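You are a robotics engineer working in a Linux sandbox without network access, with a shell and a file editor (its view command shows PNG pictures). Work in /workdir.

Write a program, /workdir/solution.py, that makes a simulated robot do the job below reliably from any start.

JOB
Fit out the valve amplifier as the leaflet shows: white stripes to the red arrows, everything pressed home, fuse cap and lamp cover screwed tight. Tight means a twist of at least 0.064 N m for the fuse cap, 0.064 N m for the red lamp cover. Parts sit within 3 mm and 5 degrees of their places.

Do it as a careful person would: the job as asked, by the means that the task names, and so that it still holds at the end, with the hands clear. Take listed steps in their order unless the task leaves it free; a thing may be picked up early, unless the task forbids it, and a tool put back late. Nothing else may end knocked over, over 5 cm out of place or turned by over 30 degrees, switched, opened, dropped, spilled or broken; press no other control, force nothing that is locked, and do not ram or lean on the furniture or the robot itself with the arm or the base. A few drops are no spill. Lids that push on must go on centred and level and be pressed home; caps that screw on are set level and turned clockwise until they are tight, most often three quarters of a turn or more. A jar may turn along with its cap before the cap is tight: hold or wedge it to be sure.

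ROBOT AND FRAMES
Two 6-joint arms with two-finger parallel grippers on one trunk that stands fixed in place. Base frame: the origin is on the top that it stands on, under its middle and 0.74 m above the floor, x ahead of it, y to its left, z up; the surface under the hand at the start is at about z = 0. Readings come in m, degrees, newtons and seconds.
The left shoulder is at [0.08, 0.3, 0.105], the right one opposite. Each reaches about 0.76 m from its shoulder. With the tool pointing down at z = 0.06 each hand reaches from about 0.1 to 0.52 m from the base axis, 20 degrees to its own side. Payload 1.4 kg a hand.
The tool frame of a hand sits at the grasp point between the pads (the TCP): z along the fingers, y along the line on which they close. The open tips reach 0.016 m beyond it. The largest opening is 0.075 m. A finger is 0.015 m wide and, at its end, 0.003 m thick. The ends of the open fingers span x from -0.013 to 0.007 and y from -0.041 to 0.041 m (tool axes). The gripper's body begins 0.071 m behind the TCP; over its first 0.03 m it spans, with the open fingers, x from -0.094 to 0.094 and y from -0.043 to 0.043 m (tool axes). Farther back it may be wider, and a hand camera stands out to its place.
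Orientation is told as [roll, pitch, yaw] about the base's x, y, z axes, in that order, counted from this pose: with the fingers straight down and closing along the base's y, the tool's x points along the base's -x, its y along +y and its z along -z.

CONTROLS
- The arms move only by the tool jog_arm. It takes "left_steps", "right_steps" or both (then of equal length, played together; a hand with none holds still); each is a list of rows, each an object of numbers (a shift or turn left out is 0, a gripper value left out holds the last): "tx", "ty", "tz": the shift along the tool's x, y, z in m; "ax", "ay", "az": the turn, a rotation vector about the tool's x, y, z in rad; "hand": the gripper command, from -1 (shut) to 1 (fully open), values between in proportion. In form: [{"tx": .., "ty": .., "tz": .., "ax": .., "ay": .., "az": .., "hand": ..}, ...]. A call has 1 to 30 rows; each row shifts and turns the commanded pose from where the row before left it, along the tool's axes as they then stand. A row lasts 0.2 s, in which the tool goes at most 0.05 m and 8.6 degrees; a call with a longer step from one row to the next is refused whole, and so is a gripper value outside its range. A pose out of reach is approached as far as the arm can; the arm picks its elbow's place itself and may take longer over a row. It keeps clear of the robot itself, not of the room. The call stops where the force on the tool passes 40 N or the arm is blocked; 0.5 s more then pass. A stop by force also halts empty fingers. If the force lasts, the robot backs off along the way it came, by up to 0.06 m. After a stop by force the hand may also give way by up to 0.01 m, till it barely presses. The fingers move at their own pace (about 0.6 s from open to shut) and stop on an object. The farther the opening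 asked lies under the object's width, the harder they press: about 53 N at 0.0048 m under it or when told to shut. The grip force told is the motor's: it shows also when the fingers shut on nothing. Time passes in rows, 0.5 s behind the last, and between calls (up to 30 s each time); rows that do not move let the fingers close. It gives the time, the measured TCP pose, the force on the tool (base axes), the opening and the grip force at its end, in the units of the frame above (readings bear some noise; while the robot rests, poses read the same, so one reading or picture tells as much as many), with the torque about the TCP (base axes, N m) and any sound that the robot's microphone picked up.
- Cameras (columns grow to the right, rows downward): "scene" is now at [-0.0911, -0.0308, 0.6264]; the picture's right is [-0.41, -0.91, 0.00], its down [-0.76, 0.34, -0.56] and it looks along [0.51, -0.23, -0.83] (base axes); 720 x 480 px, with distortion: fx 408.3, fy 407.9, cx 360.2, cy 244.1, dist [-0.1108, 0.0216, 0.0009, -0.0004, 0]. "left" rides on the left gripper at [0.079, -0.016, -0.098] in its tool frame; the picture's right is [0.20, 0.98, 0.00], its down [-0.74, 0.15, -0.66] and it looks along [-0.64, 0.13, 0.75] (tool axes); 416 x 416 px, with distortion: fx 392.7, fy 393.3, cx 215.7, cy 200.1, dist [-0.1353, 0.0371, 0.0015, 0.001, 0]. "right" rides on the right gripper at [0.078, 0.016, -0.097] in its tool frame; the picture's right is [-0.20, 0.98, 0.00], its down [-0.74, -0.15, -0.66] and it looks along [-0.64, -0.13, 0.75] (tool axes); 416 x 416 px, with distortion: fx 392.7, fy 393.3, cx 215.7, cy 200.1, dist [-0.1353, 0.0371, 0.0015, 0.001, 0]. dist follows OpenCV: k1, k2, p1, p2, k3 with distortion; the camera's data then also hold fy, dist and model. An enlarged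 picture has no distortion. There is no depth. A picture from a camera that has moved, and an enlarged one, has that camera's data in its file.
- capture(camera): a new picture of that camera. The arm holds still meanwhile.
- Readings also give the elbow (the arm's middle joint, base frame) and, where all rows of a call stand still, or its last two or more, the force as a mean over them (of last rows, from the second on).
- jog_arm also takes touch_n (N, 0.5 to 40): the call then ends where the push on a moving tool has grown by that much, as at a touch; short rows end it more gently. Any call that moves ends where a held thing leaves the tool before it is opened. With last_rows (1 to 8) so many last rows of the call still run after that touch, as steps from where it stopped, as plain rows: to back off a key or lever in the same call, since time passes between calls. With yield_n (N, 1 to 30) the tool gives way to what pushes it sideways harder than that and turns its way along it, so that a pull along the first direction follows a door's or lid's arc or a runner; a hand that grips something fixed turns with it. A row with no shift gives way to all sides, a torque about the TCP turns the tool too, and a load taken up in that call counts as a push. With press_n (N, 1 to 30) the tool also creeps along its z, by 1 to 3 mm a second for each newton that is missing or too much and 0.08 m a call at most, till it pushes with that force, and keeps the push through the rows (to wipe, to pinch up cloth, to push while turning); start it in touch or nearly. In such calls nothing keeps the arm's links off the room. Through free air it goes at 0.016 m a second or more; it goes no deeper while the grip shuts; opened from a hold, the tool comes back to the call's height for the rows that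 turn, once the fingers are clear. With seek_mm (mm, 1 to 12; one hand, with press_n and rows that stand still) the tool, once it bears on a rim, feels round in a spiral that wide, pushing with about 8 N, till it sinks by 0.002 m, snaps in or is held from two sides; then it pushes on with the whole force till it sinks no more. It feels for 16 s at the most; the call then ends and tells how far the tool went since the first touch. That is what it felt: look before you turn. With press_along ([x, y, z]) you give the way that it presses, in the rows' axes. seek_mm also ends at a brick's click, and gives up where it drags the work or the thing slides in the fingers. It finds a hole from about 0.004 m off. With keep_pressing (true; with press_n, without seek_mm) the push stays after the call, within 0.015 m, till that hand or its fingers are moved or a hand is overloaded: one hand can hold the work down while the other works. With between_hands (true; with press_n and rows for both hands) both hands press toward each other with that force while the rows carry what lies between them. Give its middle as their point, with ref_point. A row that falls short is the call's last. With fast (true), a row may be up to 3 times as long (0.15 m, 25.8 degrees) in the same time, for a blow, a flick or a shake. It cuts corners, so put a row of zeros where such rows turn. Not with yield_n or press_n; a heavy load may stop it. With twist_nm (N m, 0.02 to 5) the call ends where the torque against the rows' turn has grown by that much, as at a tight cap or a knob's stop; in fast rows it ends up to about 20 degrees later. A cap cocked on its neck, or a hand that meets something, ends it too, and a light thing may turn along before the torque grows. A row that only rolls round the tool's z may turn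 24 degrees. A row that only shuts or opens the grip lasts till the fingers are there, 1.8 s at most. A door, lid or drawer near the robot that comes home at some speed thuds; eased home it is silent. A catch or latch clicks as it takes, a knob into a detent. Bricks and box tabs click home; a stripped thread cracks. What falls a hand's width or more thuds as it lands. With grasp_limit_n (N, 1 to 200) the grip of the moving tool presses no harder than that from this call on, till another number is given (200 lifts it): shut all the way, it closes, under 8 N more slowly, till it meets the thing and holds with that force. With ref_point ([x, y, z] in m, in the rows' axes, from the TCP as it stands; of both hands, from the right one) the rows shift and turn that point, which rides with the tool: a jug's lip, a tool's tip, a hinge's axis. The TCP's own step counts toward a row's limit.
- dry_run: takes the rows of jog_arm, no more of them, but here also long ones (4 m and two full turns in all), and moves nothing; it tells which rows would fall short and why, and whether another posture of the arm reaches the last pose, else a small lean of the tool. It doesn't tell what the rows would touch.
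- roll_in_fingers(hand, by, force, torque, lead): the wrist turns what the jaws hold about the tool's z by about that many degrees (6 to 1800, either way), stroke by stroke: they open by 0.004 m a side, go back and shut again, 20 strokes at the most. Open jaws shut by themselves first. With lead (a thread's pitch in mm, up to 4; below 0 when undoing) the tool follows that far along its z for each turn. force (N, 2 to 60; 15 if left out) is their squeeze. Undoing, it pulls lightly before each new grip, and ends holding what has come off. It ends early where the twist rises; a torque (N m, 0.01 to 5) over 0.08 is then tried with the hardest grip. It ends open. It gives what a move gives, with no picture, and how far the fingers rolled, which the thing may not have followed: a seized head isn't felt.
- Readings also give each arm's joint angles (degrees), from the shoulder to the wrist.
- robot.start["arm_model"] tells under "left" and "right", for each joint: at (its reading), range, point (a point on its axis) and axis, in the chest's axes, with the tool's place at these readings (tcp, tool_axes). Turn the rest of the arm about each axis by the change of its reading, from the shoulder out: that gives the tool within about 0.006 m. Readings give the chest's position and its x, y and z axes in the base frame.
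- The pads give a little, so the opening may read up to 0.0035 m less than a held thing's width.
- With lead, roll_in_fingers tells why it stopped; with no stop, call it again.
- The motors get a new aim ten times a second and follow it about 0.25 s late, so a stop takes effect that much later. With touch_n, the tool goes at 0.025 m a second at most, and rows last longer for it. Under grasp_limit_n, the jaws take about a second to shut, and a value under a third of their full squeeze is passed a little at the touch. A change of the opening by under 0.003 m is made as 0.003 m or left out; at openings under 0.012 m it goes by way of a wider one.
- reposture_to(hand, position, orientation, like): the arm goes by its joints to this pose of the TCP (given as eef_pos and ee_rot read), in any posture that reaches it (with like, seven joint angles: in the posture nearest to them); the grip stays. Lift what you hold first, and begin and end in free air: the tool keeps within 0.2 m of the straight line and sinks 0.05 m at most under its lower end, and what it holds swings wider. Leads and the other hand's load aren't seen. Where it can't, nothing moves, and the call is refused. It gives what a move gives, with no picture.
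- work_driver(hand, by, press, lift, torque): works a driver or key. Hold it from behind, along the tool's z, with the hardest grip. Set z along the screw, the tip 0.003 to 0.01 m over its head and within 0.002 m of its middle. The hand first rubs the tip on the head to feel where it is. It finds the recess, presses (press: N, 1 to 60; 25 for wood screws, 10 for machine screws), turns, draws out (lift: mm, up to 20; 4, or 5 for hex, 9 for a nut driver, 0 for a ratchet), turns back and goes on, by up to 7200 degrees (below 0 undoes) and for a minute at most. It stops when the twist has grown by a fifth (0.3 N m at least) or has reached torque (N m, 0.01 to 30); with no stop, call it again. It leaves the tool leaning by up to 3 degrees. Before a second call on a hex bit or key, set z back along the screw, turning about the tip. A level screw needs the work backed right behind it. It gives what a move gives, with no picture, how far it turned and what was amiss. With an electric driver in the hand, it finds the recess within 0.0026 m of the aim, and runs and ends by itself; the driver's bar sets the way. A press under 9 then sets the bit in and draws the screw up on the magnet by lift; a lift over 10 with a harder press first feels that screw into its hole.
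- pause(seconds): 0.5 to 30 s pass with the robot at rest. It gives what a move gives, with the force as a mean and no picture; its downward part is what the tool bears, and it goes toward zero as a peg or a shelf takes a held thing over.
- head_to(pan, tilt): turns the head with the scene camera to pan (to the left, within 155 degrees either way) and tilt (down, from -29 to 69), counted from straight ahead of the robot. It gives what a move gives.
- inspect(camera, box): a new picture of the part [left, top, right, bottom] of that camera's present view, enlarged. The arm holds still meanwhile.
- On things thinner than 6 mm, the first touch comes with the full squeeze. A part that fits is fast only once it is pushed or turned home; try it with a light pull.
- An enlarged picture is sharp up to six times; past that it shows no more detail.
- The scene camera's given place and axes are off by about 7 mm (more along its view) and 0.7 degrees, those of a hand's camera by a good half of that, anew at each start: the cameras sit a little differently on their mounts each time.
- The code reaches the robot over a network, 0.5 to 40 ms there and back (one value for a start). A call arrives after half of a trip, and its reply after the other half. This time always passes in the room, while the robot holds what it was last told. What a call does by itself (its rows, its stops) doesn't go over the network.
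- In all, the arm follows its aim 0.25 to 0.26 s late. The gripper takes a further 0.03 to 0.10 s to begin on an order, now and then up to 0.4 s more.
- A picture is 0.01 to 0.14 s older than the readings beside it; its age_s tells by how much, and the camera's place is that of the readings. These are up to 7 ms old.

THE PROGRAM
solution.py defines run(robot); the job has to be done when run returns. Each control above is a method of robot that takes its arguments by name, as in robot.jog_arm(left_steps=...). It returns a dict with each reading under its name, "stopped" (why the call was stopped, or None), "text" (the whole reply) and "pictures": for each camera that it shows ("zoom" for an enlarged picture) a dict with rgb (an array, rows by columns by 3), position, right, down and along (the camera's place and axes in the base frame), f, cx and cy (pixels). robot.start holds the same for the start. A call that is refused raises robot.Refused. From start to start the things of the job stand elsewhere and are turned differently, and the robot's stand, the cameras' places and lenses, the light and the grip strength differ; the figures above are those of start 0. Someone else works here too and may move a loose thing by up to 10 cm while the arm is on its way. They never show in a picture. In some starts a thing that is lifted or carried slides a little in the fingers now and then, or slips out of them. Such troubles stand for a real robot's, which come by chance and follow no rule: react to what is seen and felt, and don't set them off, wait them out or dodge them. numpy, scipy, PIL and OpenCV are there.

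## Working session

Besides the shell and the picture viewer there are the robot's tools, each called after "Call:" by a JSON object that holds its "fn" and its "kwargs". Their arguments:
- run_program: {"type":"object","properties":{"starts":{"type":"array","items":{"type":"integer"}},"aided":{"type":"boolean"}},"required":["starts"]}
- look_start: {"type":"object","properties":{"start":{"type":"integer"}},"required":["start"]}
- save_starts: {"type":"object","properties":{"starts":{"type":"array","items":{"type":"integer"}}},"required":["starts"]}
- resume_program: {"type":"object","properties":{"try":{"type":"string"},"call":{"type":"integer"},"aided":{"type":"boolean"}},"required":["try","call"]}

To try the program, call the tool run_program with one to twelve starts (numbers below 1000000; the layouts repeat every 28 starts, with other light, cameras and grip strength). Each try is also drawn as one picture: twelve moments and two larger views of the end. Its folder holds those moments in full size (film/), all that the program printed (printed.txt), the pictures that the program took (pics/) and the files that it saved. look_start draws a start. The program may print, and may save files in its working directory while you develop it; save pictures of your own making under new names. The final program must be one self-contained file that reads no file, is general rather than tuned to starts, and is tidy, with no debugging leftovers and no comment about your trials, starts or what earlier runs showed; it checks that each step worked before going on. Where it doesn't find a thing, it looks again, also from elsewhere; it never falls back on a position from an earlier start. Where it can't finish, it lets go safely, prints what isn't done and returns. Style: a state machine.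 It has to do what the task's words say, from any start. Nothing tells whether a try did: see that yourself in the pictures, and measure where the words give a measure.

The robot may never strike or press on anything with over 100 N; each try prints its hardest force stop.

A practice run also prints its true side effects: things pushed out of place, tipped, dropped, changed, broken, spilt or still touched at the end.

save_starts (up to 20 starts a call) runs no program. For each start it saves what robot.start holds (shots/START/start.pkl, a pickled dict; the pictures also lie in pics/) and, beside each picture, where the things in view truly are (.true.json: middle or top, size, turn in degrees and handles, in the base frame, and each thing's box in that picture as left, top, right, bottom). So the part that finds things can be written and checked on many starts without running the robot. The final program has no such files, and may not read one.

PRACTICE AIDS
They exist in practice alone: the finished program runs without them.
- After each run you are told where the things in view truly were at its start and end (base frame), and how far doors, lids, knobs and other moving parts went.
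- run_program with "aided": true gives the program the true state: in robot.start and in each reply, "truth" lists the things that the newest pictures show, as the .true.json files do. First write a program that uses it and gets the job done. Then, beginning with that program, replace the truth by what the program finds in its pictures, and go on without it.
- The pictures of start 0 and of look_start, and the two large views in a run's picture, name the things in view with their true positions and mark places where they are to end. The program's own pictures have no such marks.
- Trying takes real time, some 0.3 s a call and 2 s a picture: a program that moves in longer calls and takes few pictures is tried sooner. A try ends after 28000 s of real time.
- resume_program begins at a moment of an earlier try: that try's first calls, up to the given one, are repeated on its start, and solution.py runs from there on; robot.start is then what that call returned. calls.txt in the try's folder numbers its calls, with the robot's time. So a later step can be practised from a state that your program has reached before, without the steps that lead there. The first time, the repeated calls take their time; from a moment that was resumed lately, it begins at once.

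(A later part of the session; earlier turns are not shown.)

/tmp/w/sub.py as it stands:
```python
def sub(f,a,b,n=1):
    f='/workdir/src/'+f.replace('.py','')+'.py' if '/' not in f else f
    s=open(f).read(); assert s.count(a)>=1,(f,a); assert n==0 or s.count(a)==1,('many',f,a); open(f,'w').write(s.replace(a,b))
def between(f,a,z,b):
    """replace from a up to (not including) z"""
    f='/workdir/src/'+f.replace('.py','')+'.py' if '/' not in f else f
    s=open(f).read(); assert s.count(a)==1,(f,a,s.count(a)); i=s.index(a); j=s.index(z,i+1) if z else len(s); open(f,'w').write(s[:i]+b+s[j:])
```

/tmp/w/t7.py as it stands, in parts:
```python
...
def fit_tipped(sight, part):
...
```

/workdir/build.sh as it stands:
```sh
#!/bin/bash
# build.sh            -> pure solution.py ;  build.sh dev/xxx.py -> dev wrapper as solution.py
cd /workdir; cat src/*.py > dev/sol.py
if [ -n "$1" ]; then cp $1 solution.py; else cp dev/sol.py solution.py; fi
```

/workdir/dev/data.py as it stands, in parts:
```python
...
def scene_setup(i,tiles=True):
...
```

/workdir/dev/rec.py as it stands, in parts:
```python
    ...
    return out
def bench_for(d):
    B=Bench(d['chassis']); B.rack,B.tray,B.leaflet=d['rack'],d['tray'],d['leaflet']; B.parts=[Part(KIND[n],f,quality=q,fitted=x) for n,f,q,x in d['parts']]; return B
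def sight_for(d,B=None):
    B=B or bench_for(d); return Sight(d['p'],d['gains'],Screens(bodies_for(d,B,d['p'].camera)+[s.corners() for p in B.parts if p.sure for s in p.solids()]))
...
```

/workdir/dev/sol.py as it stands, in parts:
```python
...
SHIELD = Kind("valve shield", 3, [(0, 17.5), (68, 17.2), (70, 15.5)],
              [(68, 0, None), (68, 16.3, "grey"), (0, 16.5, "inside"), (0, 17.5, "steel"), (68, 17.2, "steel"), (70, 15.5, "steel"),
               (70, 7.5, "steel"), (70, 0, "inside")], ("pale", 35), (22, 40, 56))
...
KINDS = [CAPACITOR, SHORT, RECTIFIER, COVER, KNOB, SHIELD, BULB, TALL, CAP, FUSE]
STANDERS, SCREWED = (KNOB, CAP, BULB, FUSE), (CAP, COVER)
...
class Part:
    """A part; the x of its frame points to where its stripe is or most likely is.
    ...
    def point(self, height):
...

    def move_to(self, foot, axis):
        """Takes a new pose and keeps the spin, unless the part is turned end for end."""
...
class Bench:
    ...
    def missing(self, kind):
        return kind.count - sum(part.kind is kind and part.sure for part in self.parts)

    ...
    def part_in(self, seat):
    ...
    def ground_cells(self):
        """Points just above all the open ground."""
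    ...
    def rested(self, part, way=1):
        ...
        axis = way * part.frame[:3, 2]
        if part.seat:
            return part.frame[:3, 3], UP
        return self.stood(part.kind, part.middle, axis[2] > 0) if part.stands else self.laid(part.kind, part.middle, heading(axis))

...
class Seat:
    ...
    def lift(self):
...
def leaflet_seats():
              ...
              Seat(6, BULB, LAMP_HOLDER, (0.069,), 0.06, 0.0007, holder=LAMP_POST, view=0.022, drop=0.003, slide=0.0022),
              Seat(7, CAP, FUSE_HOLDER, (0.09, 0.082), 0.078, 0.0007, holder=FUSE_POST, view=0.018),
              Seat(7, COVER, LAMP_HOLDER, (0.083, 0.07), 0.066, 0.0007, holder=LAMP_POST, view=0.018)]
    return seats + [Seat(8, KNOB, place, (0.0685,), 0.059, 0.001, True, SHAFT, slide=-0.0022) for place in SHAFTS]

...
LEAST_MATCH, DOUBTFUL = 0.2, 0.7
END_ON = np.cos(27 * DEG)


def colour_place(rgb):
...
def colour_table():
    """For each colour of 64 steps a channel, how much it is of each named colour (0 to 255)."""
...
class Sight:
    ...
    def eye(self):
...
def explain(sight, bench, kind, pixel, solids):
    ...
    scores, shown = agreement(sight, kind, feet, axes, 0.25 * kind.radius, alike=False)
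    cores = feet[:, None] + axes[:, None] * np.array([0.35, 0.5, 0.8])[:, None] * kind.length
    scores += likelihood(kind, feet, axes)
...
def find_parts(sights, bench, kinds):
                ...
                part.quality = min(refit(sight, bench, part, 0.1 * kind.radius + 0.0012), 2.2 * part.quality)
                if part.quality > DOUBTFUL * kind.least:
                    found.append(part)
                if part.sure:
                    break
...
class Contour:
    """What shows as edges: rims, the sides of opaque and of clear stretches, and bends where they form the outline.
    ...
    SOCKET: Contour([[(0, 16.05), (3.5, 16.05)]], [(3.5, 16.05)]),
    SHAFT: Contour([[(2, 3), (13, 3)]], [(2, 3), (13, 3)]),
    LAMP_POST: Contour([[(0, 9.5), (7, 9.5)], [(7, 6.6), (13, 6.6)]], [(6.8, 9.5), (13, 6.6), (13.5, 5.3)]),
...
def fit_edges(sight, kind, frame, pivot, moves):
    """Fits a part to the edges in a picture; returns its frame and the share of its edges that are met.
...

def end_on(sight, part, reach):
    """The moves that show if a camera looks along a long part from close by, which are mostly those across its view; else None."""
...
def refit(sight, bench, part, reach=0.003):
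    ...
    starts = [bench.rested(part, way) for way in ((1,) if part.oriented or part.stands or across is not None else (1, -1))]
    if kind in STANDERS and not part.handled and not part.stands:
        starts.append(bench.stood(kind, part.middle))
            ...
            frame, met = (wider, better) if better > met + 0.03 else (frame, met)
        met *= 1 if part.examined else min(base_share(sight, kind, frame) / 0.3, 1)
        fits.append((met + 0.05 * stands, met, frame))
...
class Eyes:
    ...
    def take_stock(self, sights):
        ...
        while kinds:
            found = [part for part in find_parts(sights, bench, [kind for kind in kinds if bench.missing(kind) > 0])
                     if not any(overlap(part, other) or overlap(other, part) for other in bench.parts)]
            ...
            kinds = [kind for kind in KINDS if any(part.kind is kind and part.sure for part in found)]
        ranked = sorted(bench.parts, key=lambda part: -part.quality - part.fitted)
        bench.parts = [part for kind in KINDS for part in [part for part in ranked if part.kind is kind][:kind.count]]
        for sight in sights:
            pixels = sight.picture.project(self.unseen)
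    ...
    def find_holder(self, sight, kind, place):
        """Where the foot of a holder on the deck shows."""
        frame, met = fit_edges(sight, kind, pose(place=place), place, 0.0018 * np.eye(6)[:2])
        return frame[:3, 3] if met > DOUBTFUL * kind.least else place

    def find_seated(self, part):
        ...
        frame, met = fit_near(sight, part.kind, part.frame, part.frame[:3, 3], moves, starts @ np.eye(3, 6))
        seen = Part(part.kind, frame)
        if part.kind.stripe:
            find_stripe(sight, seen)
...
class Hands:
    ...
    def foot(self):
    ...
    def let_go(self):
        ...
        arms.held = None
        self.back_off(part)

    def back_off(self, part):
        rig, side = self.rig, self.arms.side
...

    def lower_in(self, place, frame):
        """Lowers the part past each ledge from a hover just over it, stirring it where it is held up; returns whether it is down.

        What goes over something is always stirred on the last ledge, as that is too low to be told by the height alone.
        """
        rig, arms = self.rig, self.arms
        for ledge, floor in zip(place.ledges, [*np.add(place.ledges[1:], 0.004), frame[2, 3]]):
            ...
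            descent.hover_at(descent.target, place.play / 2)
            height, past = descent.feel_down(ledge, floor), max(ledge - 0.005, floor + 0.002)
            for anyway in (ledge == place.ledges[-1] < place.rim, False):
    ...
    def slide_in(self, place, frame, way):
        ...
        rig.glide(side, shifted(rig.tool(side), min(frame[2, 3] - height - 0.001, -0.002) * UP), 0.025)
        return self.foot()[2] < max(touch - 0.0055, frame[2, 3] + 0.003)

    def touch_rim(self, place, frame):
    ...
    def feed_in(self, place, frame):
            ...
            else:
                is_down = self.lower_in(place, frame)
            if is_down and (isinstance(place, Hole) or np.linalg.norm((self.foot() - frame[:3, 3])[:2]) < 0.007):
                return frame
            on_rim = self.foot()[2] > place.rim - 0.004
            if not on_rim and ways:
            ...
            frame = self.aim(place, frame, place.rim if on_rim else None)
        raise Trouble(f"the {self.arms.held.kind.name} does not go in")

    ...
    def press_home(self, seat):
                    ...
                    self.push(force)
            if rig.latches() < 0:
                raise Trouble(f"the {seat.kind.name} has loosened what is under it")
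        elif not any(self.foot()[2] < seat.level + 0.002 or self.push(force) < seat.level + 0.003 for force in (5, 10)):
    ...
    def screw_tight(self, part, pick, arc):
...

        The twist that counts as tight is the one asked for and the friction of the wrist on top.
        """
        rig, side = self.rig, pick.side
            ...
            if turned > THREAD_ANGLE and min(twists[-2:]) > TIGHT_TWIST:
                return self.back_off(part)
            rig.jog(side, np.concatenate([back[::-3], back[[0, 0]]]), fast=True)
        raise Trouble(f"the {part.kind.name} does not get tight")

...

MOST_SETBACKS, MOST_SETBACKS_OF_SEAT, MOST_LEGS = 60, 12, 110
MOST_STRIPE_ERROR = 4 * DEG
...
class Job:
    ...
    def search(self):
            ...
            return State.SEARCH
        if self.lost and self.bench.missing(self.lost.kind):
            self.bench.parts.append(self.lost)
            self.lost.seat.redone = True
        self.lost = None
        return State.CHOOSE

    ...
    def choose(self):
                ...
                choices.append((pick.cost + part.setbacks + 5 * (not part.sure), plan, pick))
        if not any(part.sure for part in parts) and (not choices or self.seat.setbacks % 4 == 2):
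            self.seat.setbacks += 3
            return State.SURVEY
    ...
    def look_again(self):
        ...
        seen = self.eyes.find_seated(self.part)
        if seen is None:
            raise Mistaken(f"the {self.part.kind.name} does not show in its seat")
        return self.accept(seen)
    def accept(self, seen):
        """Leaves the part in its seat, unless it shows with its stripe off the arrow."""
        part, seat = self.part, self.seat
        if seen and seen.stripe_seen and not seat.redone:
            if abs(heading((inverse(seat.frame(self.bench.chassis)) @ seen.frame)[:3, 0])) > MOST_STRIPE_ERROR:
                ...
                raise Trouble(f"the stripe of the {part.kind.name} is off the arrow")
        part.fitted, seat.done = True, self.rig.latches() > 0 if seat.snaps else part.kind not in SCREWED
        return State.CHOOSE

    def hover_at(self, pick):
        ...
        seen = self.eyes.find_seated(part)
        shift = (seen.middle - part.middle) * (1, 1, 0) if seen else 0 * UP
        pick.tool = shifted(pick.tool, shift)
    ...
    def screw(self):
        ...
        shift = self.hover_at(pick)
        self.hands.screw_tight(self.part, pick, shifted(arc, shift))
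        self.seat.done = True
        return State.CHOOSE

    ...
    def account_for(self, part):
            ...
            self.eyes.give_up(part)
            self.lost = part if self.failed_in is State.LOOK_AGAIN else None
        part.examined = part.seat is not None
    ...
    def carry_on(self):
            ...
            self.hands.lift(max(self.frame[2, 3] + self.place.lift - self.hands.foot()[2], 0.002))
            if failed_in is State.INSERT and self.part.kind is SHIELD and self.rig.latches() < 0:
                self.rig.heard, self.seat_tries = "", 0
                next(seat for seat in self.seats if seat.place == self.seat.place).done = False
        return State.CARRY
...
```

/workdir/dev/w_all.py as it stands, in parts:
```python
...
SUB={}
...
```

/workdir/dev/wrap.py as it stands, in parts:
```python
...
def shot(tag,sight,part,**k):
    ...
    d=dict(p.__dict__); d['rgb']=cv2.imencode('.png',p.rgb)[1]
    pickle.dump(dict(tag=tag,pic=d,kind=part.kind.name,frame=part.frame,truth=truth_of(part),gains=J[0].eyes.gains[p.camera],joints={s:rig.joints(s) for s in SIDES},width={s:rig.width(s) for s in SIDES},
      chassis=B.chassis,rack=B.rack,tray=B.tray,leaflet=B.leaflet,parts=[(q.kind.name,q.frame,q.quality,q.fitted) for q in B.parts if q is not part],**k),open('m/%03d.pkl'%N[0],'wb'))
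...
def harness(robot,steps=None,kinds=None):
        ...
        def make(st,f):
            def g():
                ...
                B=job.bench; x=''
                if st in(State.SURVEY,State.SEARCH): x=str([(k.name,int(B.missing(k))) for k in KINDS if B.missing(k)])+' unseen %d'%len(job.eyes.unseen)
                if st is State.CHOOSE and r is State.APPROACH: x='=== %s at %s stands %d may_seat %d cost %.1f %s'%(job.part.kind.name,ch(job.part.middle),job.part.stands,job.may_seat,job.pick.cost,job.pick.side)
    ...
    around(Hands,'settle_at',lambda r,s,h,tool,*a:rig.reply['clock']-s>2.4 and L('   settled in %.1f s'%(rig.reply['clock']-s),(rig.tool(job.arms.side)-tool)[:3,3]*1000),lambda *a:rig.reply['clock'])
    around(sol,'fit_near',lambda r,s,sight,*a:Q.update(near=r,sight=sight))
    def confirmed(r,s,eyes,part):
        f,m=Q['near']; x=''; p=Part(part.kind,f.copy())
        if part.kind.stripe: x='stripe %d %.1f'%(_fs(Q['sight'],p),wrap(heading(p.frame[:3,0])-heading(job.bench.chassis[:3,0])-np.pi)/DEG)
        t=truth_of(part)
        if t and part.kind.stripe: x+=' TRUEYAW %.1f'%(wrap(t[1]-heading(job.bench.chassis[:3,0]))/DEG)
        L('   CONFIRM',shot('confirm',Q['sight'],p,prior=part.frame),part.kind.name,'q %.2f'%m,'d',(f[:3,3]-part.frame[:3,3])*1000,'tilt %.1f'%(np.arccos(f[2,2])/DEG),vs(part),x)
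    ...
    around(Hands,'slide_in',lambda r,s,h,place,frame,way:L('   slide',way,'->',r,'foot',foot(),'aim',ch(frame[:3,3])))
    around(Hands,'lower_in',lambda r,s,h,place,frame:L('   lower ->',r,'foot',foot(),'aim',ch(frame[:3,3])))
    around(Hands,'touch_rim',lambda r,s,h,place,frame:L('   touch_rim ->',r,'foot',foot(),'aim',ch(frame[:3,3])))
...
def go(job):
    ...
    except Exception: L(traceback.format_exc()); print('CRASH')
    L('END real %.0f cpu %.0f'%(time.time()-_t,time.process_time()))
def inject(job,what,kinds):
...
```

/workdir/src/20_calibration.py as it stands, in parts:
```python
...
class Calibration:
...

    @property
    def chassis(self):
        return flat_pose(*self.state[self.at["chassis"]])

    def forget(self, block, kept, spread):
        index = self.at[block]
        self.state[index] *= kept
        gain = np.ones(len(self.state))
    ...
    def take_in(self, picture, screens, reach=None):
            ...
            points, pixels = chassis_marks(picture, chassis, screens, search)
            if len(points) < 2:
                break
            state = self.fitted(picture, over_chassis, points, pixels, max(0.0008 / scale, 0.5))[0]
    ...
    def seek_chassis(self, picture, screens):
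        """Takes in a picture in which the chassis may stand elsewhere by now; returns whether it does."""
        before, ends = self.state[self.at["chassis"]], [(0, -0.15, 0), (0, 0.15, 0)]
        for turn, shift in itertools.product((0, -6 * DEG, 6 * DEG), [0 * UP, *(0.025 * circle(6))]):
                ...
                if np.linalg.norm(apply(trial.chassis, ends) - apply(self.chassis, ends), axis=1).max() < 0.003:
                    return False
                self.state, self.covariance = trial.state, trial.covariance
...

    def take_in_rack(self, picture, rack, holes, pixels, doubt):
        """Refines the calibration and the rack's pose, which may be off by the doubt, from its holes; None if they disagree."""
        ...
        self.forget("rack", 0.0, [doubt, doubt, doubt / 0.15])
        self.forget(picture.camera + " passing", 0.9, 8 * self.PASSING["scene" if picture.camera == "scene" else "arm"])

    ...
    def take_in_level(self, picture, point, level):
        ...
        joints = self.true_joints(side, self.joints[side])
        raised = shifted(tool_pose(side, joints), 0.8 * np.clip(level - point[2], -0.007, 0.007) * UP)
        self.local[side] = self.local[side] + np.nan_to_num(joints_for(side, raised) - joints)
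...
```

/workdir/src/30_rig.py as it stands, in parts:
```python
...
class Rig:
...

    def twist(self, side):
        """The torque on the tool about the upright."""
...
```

```bash
cd /workdir; sed -n '470,500p;590,665p;700,720p;780,800p' runs/040_start37/log.txt | grep -v "hover miss" | cut -c1-210
```

```text
 921    inhand #121 q 0.63 reg 0 stripe 1 d [-0.3  0.   0.1] [-0.1  0.  -0. ] foot [ -9.2 137.2 124.9] 
 922    inhand #122 q 0.65 reg 0 stripe 1 d [ 0.1 -0.3  0. ] [0.1 0.  0. ] foot [ -8.  136.8 124.6] 
 941    stir 4.9 from [ -3.9 135.2  77.9] F [1.3 1.3 4. ]
 949    push 8.0 foot [ -8.7 137.1  59.7] F [ 0.4 -2.3  6.3]
 957    stir 4.9 from [ -4.2 135.7  56.9] F [-0.6  0.5  4.2]
 964    push 8.0 foot [ -7.4 138.4  56.3] F [-0.1 -2.4  8.9]
 964    lower -> True foot [ -7.4 138.4  56.3] aim [ -2. 136.  55.]
 966    push 9.0 foot [ -7.4 138.4  56.1] F [ 2.6 -0.4 11.2]
 967    ! jog_arm heard: snap
 967    push 18.0 foot [ -7.4 138.   54.3] F [ 0.6  0.5 18.7]
 970    ! jog_arm heard: pop
 970 insert cpu 1.6 
 970    CONFIRM #123 valve shield q 0.73 d [-2.9  1.6  3.5] tilt 2.4  
 970 confirm cpu 0.3 
 970 choose cpu 0.0 
 972    CONFIRM #124 valve shield q 0.70 d [-3.  -0.2  1.9] tilt 0.8  
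 981    push 9 foot [ -7.7 135.4 127.4] F [ 1.6  0.3 10.7]
 982    push 18 foot [ -8.9 134.3 125.5] F [ 1.3 -0.6 17.2]
 984    ! jog_arm heard: snap
 984    push 25 foot [ -9.2 135.6 123.1] F [ 0.5 -1.1 23.7]
 986 press cpu 0.3 
 986    CONFIRM #125 valve shield q 0.64 d [-4.8  0.6  1.6] tilt 0.9  
 986 confirm cpu 0.3 
 986 choose cpu 2.6 === valve shield at [  37.2 -274.8   25.2] stands 0 may_seat 1 cost 3.5 right
 992    check #126 q 0.76 moved [-0.8 -2.5  1.2] stripe 0 or 1 
 996    check #127 q 0.67 moved [ 0.6  2.  -1.5] stripe 0 or 1 
 996    level -0.8 -> [ 0.  -0.   0.7]
1274    inhand #147 q 0.56 reg 0 stripe 1 d [-0.4  0.  -0.1] [-0. -0.  0.] foot [-163.4 -392.9   14.4] 
1276    inhand #148 q 0.55 reg 0 stripe 1 d [ 0.   0.  -0.1] [0.1 0.  0. ] foot [-163.5 -394.4   15.4] 
1281 set_down cpu 1.1 
1281 choose cpu 1.1 === valve shield at [-159.5 -396.5   35. ] stands 1 may_seat 1 cost 0.8 right
1287    check #149 q 0.60 moved [-0.9  5.   1.5] stripe 0 or 1 
1287    level 1.5 -> [-0.   0.  -1.2]
1287 approach cpu 0.3 
1293    settled in 5.0 s [-1.8 -0.2 -2.4]
1294    take w 34.2 miss [-1.1 -1.1 -2.3] F [-1.1  0.9  0.5] toolz [  6.3 -27.7 -95.9] lean 16
1295    inhand #150 q 0.72 reg 0 stripe 1 d [-0.2 -0.7  1.5] [-0.9 -0.3  0. ] foot [-168.2 -379.9   28. ] 
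1295 grasp cpu 0.4 
1300 carry cpu 0.2 -> SEAT [-2. 12. 55.] toolz [  1.2  26.4 -96.4]
1300    inhand #151 q 0.63 reg 0 stripe 1 d [-0.3 -0.2  0.2] [0.2 0.4 0. ] foot [ -6.8  11.9 127.1] 
1301    inhand #152 q 0.63 reg 0 stripe 1 d [-0.   0.2 -0. ] [-0.1  0.1 -0. ] foot [ -6.6  11.4 125.9] 
1302    inhand #153 q 0.64 reg 0 stripe 1 d [0.1 0.1 0.1] [ 0. -0. -0.] foot [ -6.7  11.2 126.2] 
1329    stir 4.9 from [-2.5 11.  59.4] F [3.8 0.4 9.2]
1336    ! jog_arm heard: pop
1336    push 8.0 foot [-5.5 12.8 58.1] F [-3.8 -2.6  7.1]
1336    lower -> True foot [-5.5 12.8 58.1] aim [-2. 12. 55.]
1336 TROUBLE in insert : the valve shield has loosened what is under it
1338    ! jog_arm heard: snap
1338 recover cpu 0.0 
1343 carry cpu 0.1 -> SEAT [-2. 12. 55.] toolz [ 24.1  -0.5 -97.1]
1343    inhand #154 q 0.57 reg 0 stripe 1 d [-0.2 -0.1  0.1] [-0.1 -0.   0. ] foot [ -9.   15.2 126.6] 
1344    inhand #155 q 0.57 reg 0 stripe 1 d [ 0.3 -0.1 -0.3] [0.1 0.  0. ] foot [ -8.2  14.  125.9] 
1345    inhand #156 q 0.56 reg 0 stripe 1 d [0.2 0.2 0.1] [-0.  0. -0.] foot [ -7.6  13.4 126.7] 
1372    stir 4.9 from [-2.7 10.7 59.3] F [ 3.2  1.8 10.1]
1380    ! jog_arm heard: pop
1380    push 8.0 foot [-5.2 14.6 58.1] F [-1.6 -0.6 10.2]
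1380    lower -> True foot [-5.2 14.6 58.1] aim [-2. 12. 55.]
1380 TROUBLE in insert : the valve shield has loosened what is under it
1382 recover cpu 0.0 
1386 carry cpu 0.6 -> stand [-235.7 -348.3    0. ] toolz [-26.1  -6.2 -96.3]
1386    inhand #157 q 0.63 reg 0 stripe 1 d [-0.3 -0.  -0. ] [0. 0. 0.] foot [-240.6 -347.9   16.6] 
1388    inhand #158 q 0.62 reg 0 stripe 1 d [-0.1  0.3 -0.2] [ 0. -0. -0.] foot [-240.5 -347.8   16. ] 
1389    inhand #159 q 0.61 reg 0 stripe 1 d [-0.  -0.1 -0.2] [-0. -0.  0.] foot [-240.5 -347.7   16. ] 
1394 set_down cpu 1.4 
1394 choose cpu 0.0 
1399 check_chassis cpu 0.1 
1399 choose cpu 0.0 
1402    CONFIRM #160 short valve q 0.55 d [-1.8  0.8 -0.2] tilt 1.0  stripe 1 2.6
1410    push 9 foot [ -5.6  13.  121.1] F [ 0.8 -2.3 11.1]
1412    ! jog_arm heard: snap
1412    push 18 foot [ -4.2  13.2 119.3] F [ 1.4  0.  20.6]
1414 press cpu 0.5 
1414    CONFIRM #161 short valve q 0.55 d [-1.6  0.5  0.4] tilt 0.3  stripe 1 2.7
1414 confirm cpu 0.3 
1414 choose cpu 1.5 === valve shield at [-235.7 -348.3   35. ] stands 1 may_seat 1 cost 1.0 right
1421    check #162 q 0.61 moved [-6.1  3.6  3.8] stripe 0 or 1 
1421    level 3.8 -> [-0.  0. -3.]
1421 approach cpu 0.4 
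1426    settled in 3.6 s [-1.6  0.6 -1.1]
1427    take w 33.8 miss [-1.5  0.7 -1.8] F [1.1 0.2 1.1] toolz [-29.7  -9.8 -95. ] lean 16
1428    inhand #163 q 0.57 reg 0 stripe 1 d [ 0.5 -0.4  0.2] [-0.7 -0.6  0. ] foot [-236.9 -336.7   26.3] 
1428 grasp cpu 0.5 
1433 carry cpu 0.2 -> SEAT [-2. 12. 55.] toolz [ 20.3  18.7 -96.1]
1433    inhand #164 q 0.64 reg 0 stripe 1 d [0.4 0.2 0.2] [ 0.2 -0.  -0. ] foot [ -7.2  12.4 130. ] 
1434    inhand #165 q 0.64 reg 0 stripe 1 d [ 0.1 -0.2 -0.1] [-0.1  0.1 -0. ] foot [ -6.7  12.6 128.6] 
1436    inhand #166 q 0.63 reg 0 stripe 1 d [-0.2  0.3  0.3] [ 0.1 -0.  -0. ] foot [ -6.5  12.7 129. ] 
1463    stir 4.9 from [-4.  11.3 59.4] F [0.7 1.1 6.1]
1469    ! jog_arm heard: pop
1470    push 8.0 foot [-5.3 14.5 58.3] F [ 1.  -0.7 11.2]
1470    lower -> True foot [-5.3 14.5 58.3] aim [-2. 12. 55.]
1470 TROUBLE in insert : the valve shield has loosened what is under it
1472 recover cpu 0.0 
1475 carry cpu 0.2 -> stand [-235.7 -348.3    0. ] toolz [ 25.8   7.  -96.4]
1561    lower -> True foot [-3.4 15.1 58.5] aim [-2. 12. 55.]
1561 TROUBLE in insert : the valve shield has loosened what is under it
1563 recover cpu 0.0 
1567 carry cpu 0.3 -> stand [-235.7 -348.3    0. ] toolz [ 37.9 -10.7 -91.9]
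1567    inhand #177 q 0.80 reg 0 stripe 0 d [-0.2  0.4  0.1] [-0.  -0.1  0. ] foot [-240.5 -347.7   13.1] 
1568    inhand #178 q 0.79 reg 0 stripe 0 d [0.  0.  0.1] [ 0. -0. -0.] foot [-240.8 -347.5   13.2] 
1569    inhand #179 q 0.80 reg 0 stripe 0 d [ 0.  -0.3 -0.1] [0.  0.1 0. ] foot [-241.1 -347.7   13.3] 
1574 set_down cpu 1.4 
1574 choose cpu 0.0 
1578 check_chassis cpu 0.1 
1578 choose cpu 0.0 
1580    CONFIRM #180 short valve q 0.59 d [-0.1 -0.1  0.2] tilt 0.3  stripe 1 -2.2
1589    push 9 foot [ -4.1  12.9 120.9] F [ 0.4  0.1 11.5]
1591    ! jog_arm heard: snap
1591    push 18 foot [ -4.5  11.5 119. ] F [ 2.9 -1.7 21.1]
1594 press cpu 0.4 
1594    CONFIRM #181 short valve q 0.61 d [-0.2 -0.1 -0. ] tilt 0.1  stripe 1 -3.5
1594 confirm cpu 0.3 
1594 choose cpu 1.2 === valve shield at [-235.7 -348.3   35. ] stands 1 may_seat 1 cost 2.6 right
1599    check #182 q 0.67 moved [-7.4 -0.4  4.7] stripe 0 or 1 
1756 carry cpu 0.5 -> stand [-235.7 -348.3    0. ] toolz [ 33.5 -21.  -91.8]
1756    inhand #197 q 0.79 reg 0 stripe 0 d [ 0.1 -0.4 -0.4] [ 0.1 -0.2 -0. ] foot [-241.5 -348.    18.2] 
1760 set_down cpu 0.5 
1760 choose cpu 0.0 
1764 check_chassis cpu 0.2 
1764 choose cpu 0.0 
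1767    CONFIRM #198 short valve q 0.54 d [0.4 0.2 1.2] tilt 0.6  stripe 0 -0.0
1773    push 9 foot [ -2.2  11.5 121.1] F [-0.3 -1.3  9. ]
1774    push 18 foot [ -3.8  13.1 119.6] F [-0.1 -0.6 18.8]
1776    ! jog_arm heard: snap
1776    push 25 foot [ -4.2  10.8 113.9] F [ 1.5 -1.3 24.4]
1779 press cpu 0.4 
1779    CONFIRM #199 short valve q 0.56 d [ 0.4 -0.   0.6] tilt 0.3  stripe 0 0.0
1779 confirm cpu 0.4 
1779 choose cpu 1.4 === valve shield at [-235.7 -348.3   35. ] stands 1 may_seat 1 cost 2.7 right
1783    check #200 q 0.67 moved [-9.6 -1.7  4.6] stripe 0 or 1 
1783    level 4.6 -> [-0.   0.  -3.6]
1783 approach cpu 0.7 
1788    settled in 3.8 s [-0.3 -0.3 -1. ]
1790    take w 33.8 miss [-0.3 -0.3 -1.3] F [ 0.1 -0.5  1.3] toolz [-42.3 -13.  -89.7] lean 24
```

```bash
cd /tmp/w; cp -r /workdir/src /workdir/bak/src_2000; cat > e50.py <<'EOF'
from sub import *
# calibration loose ends
between('20_calibration','        before, ends = self.state[self.at["chassis"]], [(0, -0.15, 0), (0, 0.15, 0)]','    def take_in_rack','''        place, ends = self.state[self.at["chassis"]], [(0, -0.15, 0), (0, 0.15, 0)]
        before, kept = apply(self.chassis, ends), (self.state.copy(), self.covariance.copy())
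        for turn, shift in itertools.product((0, -6 * DEG, 6 * DEG), [0 * UP, *(0.025 * circle(6))]):
            self.place_chassis(*(place + shift + turn * UP))
            found = self.take_in(picture, screens, 0.018) >= 12
            if found and np.linalg.norm(apply(self.chassis, ends) - before, axis=1).max() > 0.003:
                self.fix_chassis()
                return True
            self.adopt(*map(np.copy, kept))
            if found:
                break
        return False

''')
sub('20_calibration','0.9, 8 * self.PASSING','0.9, 4 * self.PASSING')
sub('20_calibration','0.8 * np.clip(level - point[2]','0.4 * np.clip(level - point[2]')
sub('20_calibration','''            if len(points) < 2:
                break''','''            if not len(points):
                break''')
# tipped parts
sub('50_parts','''    def move_to(self, foot, axis):''','''    @property
    def is_tipped(self):
        return self.stands and abs(self.frame[2, 2]) < np.cos(9 * DEG)

    def move_to(self, foot, axis):''')
sub('50_parts','''        if part.seat:
            return part.frame[:3, 3], UP
''','''        if part.seat or part.is_tipped:
            return part.frame[:3, 3], axis if part.is_tipped else UP
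''')
sub('65_edges','''def end_on(sight''','''def fit_tipped(sight, kind, frame):
    """Fits a small part that stands about there, but may be cocked on something."""
    ways, middle, axis = circle(8), apply(frame, kind.length / 2 * UP), np.sign(frame[2, 2]) * UP
    moves, starts = np.diag([0.002, 0.002, 0.0015, 5 * DEG, 5 * DEG, 0]), np.hstack([1.5 * ways + 0.8 * UP, 4.6 * np.cross(UP, ways)])
    frame, _ = fit_near(sight, kind, along_axis(axis, middle - kind.length / 2 * axis), middle, moves, starts)
    return fit_edges(sight, kind, frame, middle, moves)


def end_on(sight''')
sub('65_edges','''    if kind in STANDERS and not part.handled and not part.stands:''','''    if kind in STANDERS and not part.handled and not part.stands or part.is_tipped and not part.seat:''')
sub('65_edges','''        met *= 1 if part.examined''','''        if stands and kind.length < 0.03 and sight.picture.camera != "scene" and 0.2 < met < kind.least + 0.1:
            tipped, better = fit_tipped(sight, kind, start)
            frame, met = (tipped, better) if better > max(met + 0.15, kind.least + 0.1) else (frame, met)
        met *= 1 if part.examined''')
sub('80_eyes','''        seen = Part(part.kind, frame)
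        if part.kind.stripe:''','''        if part.kind.length < 0.05 and met < part.kind.least:
            tipped, better = fit_tipped(sight, part.kind, part.frame)
            frame, met = (tipped, better) if better > max(met + 0.15, part.kind.least) else (frame, met)
        seen = Part(part.kind, frame)
        if part.kind.stripe:''')
# holders
sub('80_eyes','''        frame, met = fit_edges(sight, kind, pose(place=place), place, 0.0018 * np.eye(6)[:2])
        return frame[:3, 3] if met > DOUBTFUL * kind.least else place
''','''        moves = 0.0018 * np.eye(6)[:2]
        frame, met = fit_edges(sight, kind, pose(place=place), place, moves)
        if met < kind.least:
            wider, better = fit_near(sight, kind, pose(place=place), place, moves, np.vstack([1.5 * circle(6), 3 * circle(12)])[:, :2])
            frame, met = (wider, better) if better > max(met + 0.15, kind.least + 0.05) else (frame, met)
        return frame[:3, 3] if met > DOUBTFUL * kind.least else place
''')
sub('65_edges','SHAFT: Contour([[(2, 3), (13, 3)]], [(2, 3), (13, 3)])','SHAFT: Contour([[(3, 3), (14, 3)]], [(3, 3), (14, 3)])')
# suspects
sub('50_parts','''    @property
    def in_rack(self):''','''    @property
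    def suspect(self):
        """Whether so many tries to take it have failed that it may not be there at all."""
        return not self.handled and self.setbacks >= 2

    @property
    def in_rack(self):''')
sub('50_parts','''        return kind.count - sum(part.kind is kind and part.sure for part in self.parts)''','''        return sum(part.kind is kind and part.sure and not part.suspect for part in self.parts) < kind.count''')
sub('80_eyes','[kind for kind in kinds if bench.missing(kind) > 0]','list(filter(bench.missing, kinds))')
sub('80_eyes','''        ranked = sorted(bench.parts, key=lambda part: -part.quality - part.fitted)
        bench.parts = [part for kind in KINDS for part in [part for part in ranked if part.kind is kind][:kind.count]]
''','''        ranked = sorted((part for part in bench.parts if not part.suspect), key=lambda part: -part.quality - part.handled)
        spare = [part for kind in KINDS for part in [part for part in ranked if part.kind is kind][kind.count:]]
        bench.parts = [part for part in bench.parts if part not in spare]
''')
sub('90_job','''        if not any(part.sure for part in parts) and (not choices or self.seat.setbacks % 4 == 2):
''','''        sure = [part for part in parts if part.sure]
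        if not sure and not choices or all(part.suspect for part in sure) and self.seat.setbacks % 4 == 2:
''')
sub('90_job','MOST_LEGS = 60, 12, 110','MOST_LEGS = 60, 16, 110')
sub('60_vision','''                if part.quality > DOUBTFUL * kind.least:
                    found.append(part)
''','''                part.quality *= gaps(solids, part.point(np.array(CORES) * kind.length), 0.2 * kind.radius, floor=False) > 0
                if part.quality > DOUBTFUL * kind.least:
                    found.append(part)
''')
sub('60_vision','np.array([0.35, 0.5, 0.8])[:, None] * kind.length','np.array(CORES)[:, None] * kind.length')
sub('60_vision','END_ON = np.cos(27 * DEG)\n','END_ON = np.cos(27 * DEG)\nCORES = (0.35, 0.5, 0.8)\n')
# lost
sub('90_job','''        if self.lost and self.bench.missing(self.lost.kind):
            self.bench.parts.append(self.lost)
            self.lost.seat.redone = True
        self.lost = None
''','''        lost = self.lost
        if lost and self.bench.missing(lost.kind) and not self.bench.part_in(lost.seat):
            self.bench.parts.append(lost)
            lost.seat.redone, self.lost = True, None
''')
sub('90_job','self.lost = part if self.failed_in is State.LOOK_AGAIN else None','self.lost = part if self.failed_in is State.LOOK_AGAIN else self.lost')
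sub('90_job','''        if seen is None:
            raise Mistaken(f"the {self.part.kind.name} does not show in its seat")''','''        if seen is None and not self.seat.redone:
            raise Mistaken(f"the {self.part.kind.name} does not show in its seat")''')
sub('90_job','''unless it shows with its stripe off the arrow."""
        part, seat = self.part, self.seat
''','''unless it shows cocked or with its stripe off the arrow."""
        part, seat = self.part, self.seat
        if seen and seen.is_tipped and self.rig.latches() < 1 and seat.setbacks < MOST_SETBACKS_OF_SEAT / 2:
            part.frame, part.fitted = seen.frame, False
            raise Trouble(f"the {part.kind.name} sits cocked")
''')
sub('90_job','''* (1, 1, 0) if seen else 0 * UP''','''* (1, 1, 0) if seen and not seen.is_tipped else 0 * UP''')
sub('90_job','''        part.fitted, seat.done = True, self.rig.latches() > 0 if seat.snaps else part.kind not in SCREWED
''','''        part.frame = along_axis(UP, part.frame[:3, 3], part.frame[:3, 0])
        part.fitted, seat.done = True, self.rig.latches() > 0 if seat.snaps else part.kind not in SCREWED
''') if 0 else None
sub('90_job','''        self.hands.screw_tight(self.part, pick, shifted(arc, shift))
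        self.seat.done = True
''','''        if not self.hands.screw_tight(self.part, pick, shifted(arc, shift)):
            self.part.fitted = False
            raise Trouble(f"the {self.part.kind.name} does not get tight")
        self.seat.done = True
''')
sub('90_job','''self.part.kind is SHIELD and self.rig.latches() < 0:
                self.rig.heard, self.seat_tries = "", 0
''','''self.part.kind is SHIELD and self.rig.popped():
                self.rig.heard, self.seat_tries, self.seat.play = "", 0, 0.7 * self.seat.play
''')
sub('30_rig','''    def twist(self, side):''','''    def popped(self):
        return "pop" in self.heard

    def twist(self, side):''')
sub('85_hands','            if rig.latches() < 0:\n','            if rig.popped():\n')
sub('85_hands','''        The twist that counts as tight is the one asked for and the friction of the wrist on top.
''','''        The twist that counts as tight is the one asked for and the friction of the wrist on top. Returns whether it came to that.
''')
sub('85_hands','''                return self.back_off(part)
''','''                self.back_off(part)
                return True
''')
sub('85_hands','''        raise Trouble(f"the {part.kind.name} does not get tight")''','''        return False''')
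# ledges
sub('50_parts','(0.09, 0.082)','(0.089, 0.0805)')
sub('50_parts','(0.0685,), 0.059','(0.069,), 0.059')
sub('85_hands','def lower_in(self, place, frame):','def lower_in(self, place, frame, slack):')
sub('85_hands','''max(ledge - 0.005, floor + 0.002)''','''np.clip(floor + 0.002, ledge - 0.005, ledge - 0.002) + slack''')
sub('85_hands','''        What goes over something is always stirred on the last ledge, as that is too low to be told by the height alone.
''','''        What goes over something is always stirred on the last ledge, as that is too low to be told by the height alone.
        The heights that count as past a ledge are raised by the slack.
''')
sub('85_hands','is_down = self.lower_in(place, frame)','is_down = self.lower_in(place, frame, 0.0007 * attempt * (self.arms.held.kind in SCREWED))')
between('85_hands','            on_rim = self.foot()[2] > place.rim - 0.004','        raise Trouble(f"the {self.arms.held.kind.name} does not go in")','''            level = next((ledge for ledge in place.ledges if abs(min(self.foot()[2], place.rim) - ledge) < 0.004), None)
            if level is None and ways:
                self.lift(place.rim + 0.012 - self.foot()[2])
                level = place.rim if self.touch_rim(place, frame) else None
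            if level is None:
                self.lift(place.rim + 0.012 - self.foot()[2])
            frame = self.aim(place, frame, level)
''')
sub('85_hands','''        return self.foot()[2] < max(touch - 0.0055, frame[2, 3] + 0.003)
''','''        down, offset = max(touch - 0.0055, frame[2, 3] + 0.003), self.foot() - frame[:3, 3]
        return self.foot()[2] < down or self.stir(shifted(frame, offset), self.foot()[2], 0.002) < down
''')
# dev
W='/workdir/dev/wrap.py'
sub(W,"around(Hands,'lower_in',lambda r,s,h,place,frame:","around(Hands,'lower_in',lambda r,s,h,place,frame,slack:")
sub(W,"pickle.dump(dict(tag=tag,","pickle.dump(dict(roots=dict(TRUE_ROOTS),tag=tag,")
sub(W,"around(sol,'fit_near',lambda r,s,sight,*a:Q.update(near=r,sight=sight))","""around(sol,'fit_near',lambda r,s,sight,*a:Q.update(near=r,sight=sight))
    def tipped(r,s,sight,kind,frame):
        if sys._getframe(2).f_code.co_name=='find_seated':
            L('   tipped fit q %.2f tilt %.0f (plain %.2f)'%(r[1],np.arccos(abs(r[0][2,2]))/DEG,s[1])); Q['near']=r if r[1]>max(s[1]+.15,kind.least) else s
        elif r[1]>kind.least+.1: L('   tipped loose',kind.name,'q %.2f tilt %.0f'%(r[1],np.arccos(abs(r[0][2,2]))/DEG),ch(r[0][:3,3]))
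    around(sol,'fit_tipped',tipped,lambda *a:Q.get('near'))""")
sub(W,"str([(k.name,int(B.missing(k))) for k in KINDS if B.missing(k)])","str([k.name for k in KINDS if B.missing(k)])")
sub('/workdir/dev/rec.py',"def bench_for(d):\n","def bench_for(d):\n    TRUE_ROOTS.update(d.get('roots',TOLD_ROOTS))\n")
EOF
python3 e50.py && cd /workdir && grep -n "copy\b\|missing(" src/*.py | cut -c1-170; cat src/10_geometry.py | head -60; cat /tmp/w/sv.py
```

```text
src/10_geometry.py:2:import copy
src/20_calibration.py:231:        state, weights = self.state.copy(), np.ones(len(points))
src/20_calibration.py:280:        before, kept = apply(self.chassis, ends), (self.state.copy(), self.covariance.copy())
src/20_calibration.py:287:            self.adopt(*map(np.copy, kept))
src/50_parts.py:252:    def missing(self, kind):
src/65_edges.py:194:    foot, axis = grip[:3, 3], grip[:3, 2].copy()
src/80_eyes.py:166:        fuse = find_fuse(sights, bench) if bench.missing(FUSE) else None
src/90_job.py:93:        if any(self.bench.missing(seat.kind) for seat in self.seats if not seat.done) and self.eyes.search():
src/90_job.py:96:        if lost and self.bench.missing(lost.kind) and not self.bench.part_in(lost.seat):
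"""Fits out the valve amplifier in the order of its leaflet."""
import copy
import enum
import functools
import itertools
from dataclasses import dataclass, field

import cv2
import numpy as np
from scipy.ndimage import minimum_filter1d
from scipy.sparse.csgraph import dijkstra
from scipy.spatial import ConvexHull
from scipy.spatial.transform import Rotation

# ----------------------------------------------------------------------------
# Geometry and kinematics (metres and radians; poses are 4 x 4 matrices)
# ----------------------------------------------------------------------------

DEG, MM = np.pi / 180, 0.001
UP = np.array([0.0, 0.0, 1.0])
TOOL_DOWN = np.diag([-1.0, 1.0, -1.0])
SIDES = {"left": 1, "right": -1}
JOINT_LOW = np.array([-148, -88, 2, -88, 2, -118]) * DEG
JOINT_HIGH = np.array([173, 118, 175, 88, 178, 118]) * DEG
SHOULDER_OFFSET, UPPER_ARM, FOREARM, WRIST_DROP = 0.02, 0.264, (0.245, 0.0, 0.06), 0.074
WRIST_TO_TCP = np.array([-0.044, 0.0, -0.1663])


class Trouble(Exception):
    """A step has not worked."""


class Astray(Trouble):
    """An arm has not kept to its way."""


class Mistaken(Trouble):
    """A part is not where or as it was thought to be."""


class Stuck(Trouble):
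    """A part has held against a pull and been let go."""


def axis_turn(axis, angle):
    """Rotation matrices about the x, y or z axis (0, 1, 2) for one angle or an array of them."""
    angle = np.asarray(angle, float)
    i, j = (axis + 1) % 3, (axis + 2) % 3
    turn = np.zeros(angle.shape + (3, 3))
    turn[..., axis, axis] = 1
    turn[..., i, i] = turn[..., j, j] = np.cos(angle)
    turn[..., j, i] = np.sin(angle)
    turn[..., i, j] = -turn[..., j, i]
    return turn


def pose(turn=np.eye(3), place=(0.0, 0.0, 0.0)):
    turn, place = np.asarray(turn), np.asarray(place)
    result = np.zeros(np.broadcast_shapes(turn.shape[:-2], place.shape[:-1]) + (4, 4))
    result[..., :3, :3], result[..., :3, 3], result[..., 3, 3] = turn, place, 1
import sys; sys.path.insert(0,'/workdir/dev')
from data import *
import sol
tot=[0,0,0]
for i in map(int,sys.argv[1:]):
    D,B,S,W=scene_setup(i); T=truths(D); t0=time.time()
    E=Eyes.__new__(Eyes); E.bench=B; E.unseen=B.ground_cells(); E.take_stock(S); kept=B.parts
    false=[(p.kind.name,round(p.quality,2),p.sure,apply(inverse(B.chassis),p.middle)*1000) for p in kept if min([np.linalg.norm(t["c"]-p.middle) for t in T if t["name"]==p.kind.name],default=9)>.015]
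    miss=[(k.name,int(B.missing(k))) for k in KINDS if B.missing(k)]
    tot[0]+=sum(m[1] for m in miss); tot[1]+=len(false); tot[2]+=sum(f[2] for f in false)
    print(i,"%.1f"%(time.time()-t0),miss,"FALSE",false,flush=True)
print('missing,false,false sure',tot)
```

```bash
cd /workdir; sed -i '/^import copy$/d' src/10_geometry.py; sed -i "s/L('END real %.0f cpu %.0f'%(time.time()-_t,time.process_time()))/import resource; L('END real %.0f cpu %.0f rss %d'%(time.time()-_t,time.process_time(),resource.getrusage(0).ru_maxrss\/\/1024))/" dev/wrap.py; ./build.sh dev/w_all.py; grep END runs/040_start*/log.txt; export OMP_NUM_THREADS=1 OPENBLAS_NUM_THREADS=1; cd /tmp/w; (python3 -c "
import resource,runpy,sys
sys.argv=['sv.py','18','3','9','0']; runpy.run_path('sv.py'); print(resource.getrusage(0).ru_maxrss//1024)" > sv1.txt 2>&1 &  python3 -c "
import resource,runpy,sys
sys.path.insert(0,'/workdir/dev'); sys.argv=['symb.py','1']; runpy.run_path('/workdir/dev/symb.py',run_name='__main__'); print(resource.getrusage(0).ru_maxrss//1024)" > sy1.txt 2>&1; wait); cat sv1.txt; tail -5 sy1.txt | cut -c1-300; free -m
```

```text
runs/040_start31/log.txt:2637 END real 3331 cpu 470
runs/040_start33/log.txt:1943 END real 2586 cpu 282
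runs/040_start37/log.txt:2988 END real 4205 cpu 361
runs/040_start39/log.txt:2752 END real 3431 cpu 465
runs/040_start40/log.txt:1824 END real 2558 cpu 285
runs/040_start43/log.txt:1764 END real 2365 cpu 257
runs/040_start46/log.txt:1336 END real 1739 cpu 285
runs/040_start50/log.txt:2187 END real 2870 cpu 309
18 19.6 [('red lamp cover', 1), ('cream knob', 1), ('valve shield', 1), ('pilot bulb', 1), ('tall valve', 1), ('fuse cap', 1)] FALSE []
3 13.9 [('blue capacitor', 1), ('cream knob', 1), ('pilot bulb', 1), ('tall valve', 1), ('fuse cap', 1)] FALSE []
9 20.8 [('cream knob', 1), ('valve shield', 1)] FALSE []
0 16.1 [('blue capacitor', 1), ('short valve', 1), ('red lamp cover', 1), ('cream knob', 1), ('valve shield', 1)] FALSE []
missing,false,false sure [18, 0, 0]
892
1 legs 41 111s *blue:r-90l|*valv:r105l|tallva:l-55h r8S|tallva:!l-51l r60h r8S|rectva:!l103l r60h r8S|blueca:r55h r8S|blueca:l105l l55h r8S|shorva:r-50h r8S|shorva:l-60h r16S|shorva:r-90l r60h r8S|valvsh:l55s r16S|valvsh:r-79l r55s r16S|valvsh:!r83l r55s r16S|whitfu:r8S|pilobu:r-0S|fuseca:r45s r8S|r
149
               total        used        free      shared  buff/cache   available
Mem:            3984         370        3450          13         423        3613
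Swap:              0           0           0
```

```bash
cd /tmp/w; export OMP_NUM_THREADS=1 OPENBLAS_NUM_THREADS=1; cat > m1.py <<'EOF'
import sys,resource; sys.path.insert(0,'/workdir/dev')
R=lambda t:print(t,resource.getrusage(0).ru_maxrss//1024,flush=True)
from data import *
R('import')
colour_table(); R('table')
D,B,S,W=scene_setup(3); R('setup'); print(len(S),len(W),S[0].picture.size)
E=Eyes.__new__(Eyes); E.bench=B; E.unseen=B.ground_cells(); R('cells'); E.take_stock(S); R('stock')
c=E.unseen; print(len(c))
EOF
python3 m1.py; head -3 /workdir/runs/040_start*/calls.txt | head -12; stat -c '%w %y %n' /workdir/runs/040_start*/log.txt
```

```text
import 85
table 153
setup 494
15 5 [720 482]
cells 494
stock 573
1066
==> /workdir/runs/040_start31/calls.txt <==
1 2.9 s jog_arm
2 5.6 s jog_arm
3 6.8 s head_to

==> /workdir/runs/040_start33/calls.txt <==
1 3.0 s jog_arm
2 5.5 s jog_arm
3 6.7 s head_to

==> /workdir/runs/040_start37/calls.txt <==
1 3.0 s jog_arm
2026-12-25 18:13:27.510023142 +0000 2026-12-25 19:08:59.006163659 +0000 /workdir/runs/040_start31/log.txt
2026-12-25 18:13:20.286022838 +0000 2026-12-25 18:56:25.966492944 +0000 /workdir/runs/040_start33/log.txt
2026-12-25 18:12:29.390020691 +0000 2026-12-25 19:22:34.335062238 +0000 /workdir/runs/040_start37/log.txt
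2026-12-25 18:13:28.214023172 +0000 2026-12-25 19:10:38.739714895 +0000 /workdir/runs/040_start39/log.txt
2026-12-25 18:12:30.250020727 +0000 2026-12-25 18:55:08.350128624 +0000 /workdir/runs/040_start40/log.txt
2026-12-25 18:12:26.282020560 +0000 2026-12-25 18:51:51.142120306 +0000 /workdir/runs/040_start43/log.txt
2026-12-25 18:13:28.766023195 +0000 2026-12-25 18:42:27.487170868 +0000 /workdir/runs/040_start46/log.txt
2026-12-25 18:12:24.618020490 +0000 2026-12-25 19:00:14.190141523 +0000 /workdir/runs/040_start50/log.txt
```

```bash
cd /workdir; cat > dev/w_sub.py <<'EOF'
import sys; sys.path.insert(0,'/workdir/dev')
from wrap import *
SUB={37:[8],31:[6,7]}
def run(robot):
    n=int(os.getcwd().split('start')[-1])
    sol.MOST_SETBACKS=8; LIMIT[0]=330
    go(harness(robot,steps=SUB.get(n)))
EOF
./build.sh dev/w_sub.py
```

```text
(no output)
```

Call:
{"fn": "run_program", "kwargs": {"starts": [37,31], "aided": true}}

```text
start 37: the program ran to its end; ended at 256 s after 194 calls; force stops 0; side effects: none; picture: runs/041_start37/film.png
truly, at the start (base frame, m): pilot bulb middle [0.204, -0.451, 0.013], turned -40.0 degrees; tall valve middle [0.157, 0.105, 0.015], turned -64.0 degrees; tall valve middle [0.215, -0.051, 0.015], turned -37.0 degrees; rectifier valve middle [0.391, 0.141, 0.063], turned -90.0 degrees; blue capacitor middle [0.502, 0.074, 0.017], turned 174.0 degrees; blue capacitor middle [0.47, 0.202, 0.017], turned -90.0 degrees; short valve middle [0.216, -0.116, 0.014], turned -12.0 degrees; short valve middle [0.088, -0.063, 0.014], turned 120.0 degrees; short valve middle [0.553, 0.141, 0.014], turned 88.0 degrees; valve shield middle [0.375, -0.453, 0.026], turned -65.0 degrees; valve shield middle [0.255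, -0.612, 0.018], turned 108.0 degrees; valve shield middle [0.613, -0.49, 0.018], turned 109.0 degrees; fuse cap middle [0.191, -0.267, 0.009], turned 89.0 degrees; red lamp cover middle [0.22, -0.193, 0.009], turned 111.0 degrees; cream knob middle [0.145, -0.216, 0.009], turned -39.0 degrees; cream knob middle [0.471, -0.592, 0.009], turned -14.0 degrees
truly, at the end (base frame, m): white fuse middle [0.268, -0.438, 0.024], turned -90.0 degrees; pilot bulb middle [0.204, -0.451, 0.013], turned -40.0 degrees; tall valve middle [0.157, 0.105, 0.015], turned -64.0 degrees; tall valve middle [0.215, -0.051, 0.015], turned -37.0 degrees; rectifier valve middle [0.391, 0.141, 0.063], turned -90.0 degrees; blue capacitor middle [0.502, 0.074, 0.017], turned 174.0 degrees; blue capacitor middle [0.47, 0.202, 0.017], turned -90.0 degrees; short valve middle [0.216, -0.116, 0.014], turned -12.0 degrees; short valve middle [0.088, -0.063, 0.014], turned 120.0 degrees; short valve middle [0.553, 0.141, 0.014], turned 88.0 degrees; valve shield middle [0.383, -0.476, 0.026], turned -71.0 degrees; valve shield middle [0.255, -0.612, 0.018], turned 108.0 degrees; valve shield middle [0.613, -0.49, 0.018], turned 109.0 degrees; fuse cap middle [0.191, -0.267, 0.009], turned 89.0 degrees; red lamp cover middle [0.22, -0.193, 0.009], turned 111.0 degrees; cream knob middle [0.277, -0.184, 0.068], turned 67.0 degrees

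start 31: the program ran to its end; ended at 351 s after 287 calls; force stops 0; side effects: none; picture: runs/041_start31/film.png
truly, at the start (base frame, m): tall valve middle [0.106, 0.072, 0.015], turned -155.0 degrees; tall valve middle [0.482, -0.093, 0.018], turned -125.0 degrees; rectifier valve middle [0.099, -0.116, 0.017], turned -66.0 degrees; blue capacitor middle [0.467, -0.244, 0.016], turned 149.0 degrees; blue capacitor middle [0.293, 0.099, 0.017], turned -101.0 degrees; short valve middle [0.204, -0.108, 0.014], turned -11.0 degrees; short valve middle [0.191, -0.36, 0.014], turned -99.0 degrees; short valve middle [0.611, 0.027, 0.014], turned 152.0 degrees; valve shield middle [0.466, -0.567, 0.026], turned -160.0 degrees; valve shield middle [0.608, -0.597, 0.018], turned -132.0 degrees; valve shield middle [0.06, -0.503, 0.018], turned 128.0 degrees; fuse cap middle [0.211, -0.724, 0.009], turned 178.0 degrees; cream knob middle [0.525, -0.541, 0.009], turned -136.0 degrees; cream knob middle [0.442, -0.614, 0.017], turned 119.0 degrees; cream knob middle [0.4, -0.648, 0.017], turned -3.0 degrees; red t-shirt middle [0.44, 0.229, 0.028], its own corners (two of the hem, then the upper outer ends) [[0.377, 0.247, 0.002], [0.406, 0.16, 0.002], [0.436, 0.133, 0.001], [0.396, 0.311, 0.001]], the middle of its top edge [0.539, 0.208, 0.002], 20% lying open
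truly, at the end (base frame, m): tall valve middle [0.106, 0.072, 0.015], turned -155.0 degrees; tall valve middle [0.482, -0.093, 0.018], turned -125.0 degrees; rectifier valve middle [0.099, -0.116, 0.017], turned -66.0 degrees; blue capacitor middle [0.467, -0.244, 0.016], turned 149.0 degrees; blue capacitor middle [0.293, 0.099, 0.017], turned -101.0 degrees; short valve middle [0.204, -0.108, 0.014], turned -11.0 degrees; short valve middle [0.191, -0.36, 0.014], turned -99.0 degrees; short valve middle [0.611, 0.027, 0.014], turned 152.0 degrees; valve shield middle [0.439, -0.566, 0.026], turned 178.0 degrees; valve shield middle [0.608, -0.597, 0.018], turned -132.0 degrees; valve shield middle [0.06, -0.503, 0.018], turned 128.0 degrees; fuse cap middle [0.277, -0.364, 0.084], turned -76.0 degrees; red lamp cover middle [0.277, -0.426, 0.079], turned 170.0 degrees; cream knob middle [0.4, -0.647, 0.017], turned -3.0 degrees
Not done: step 7, a red lamp cover.
```

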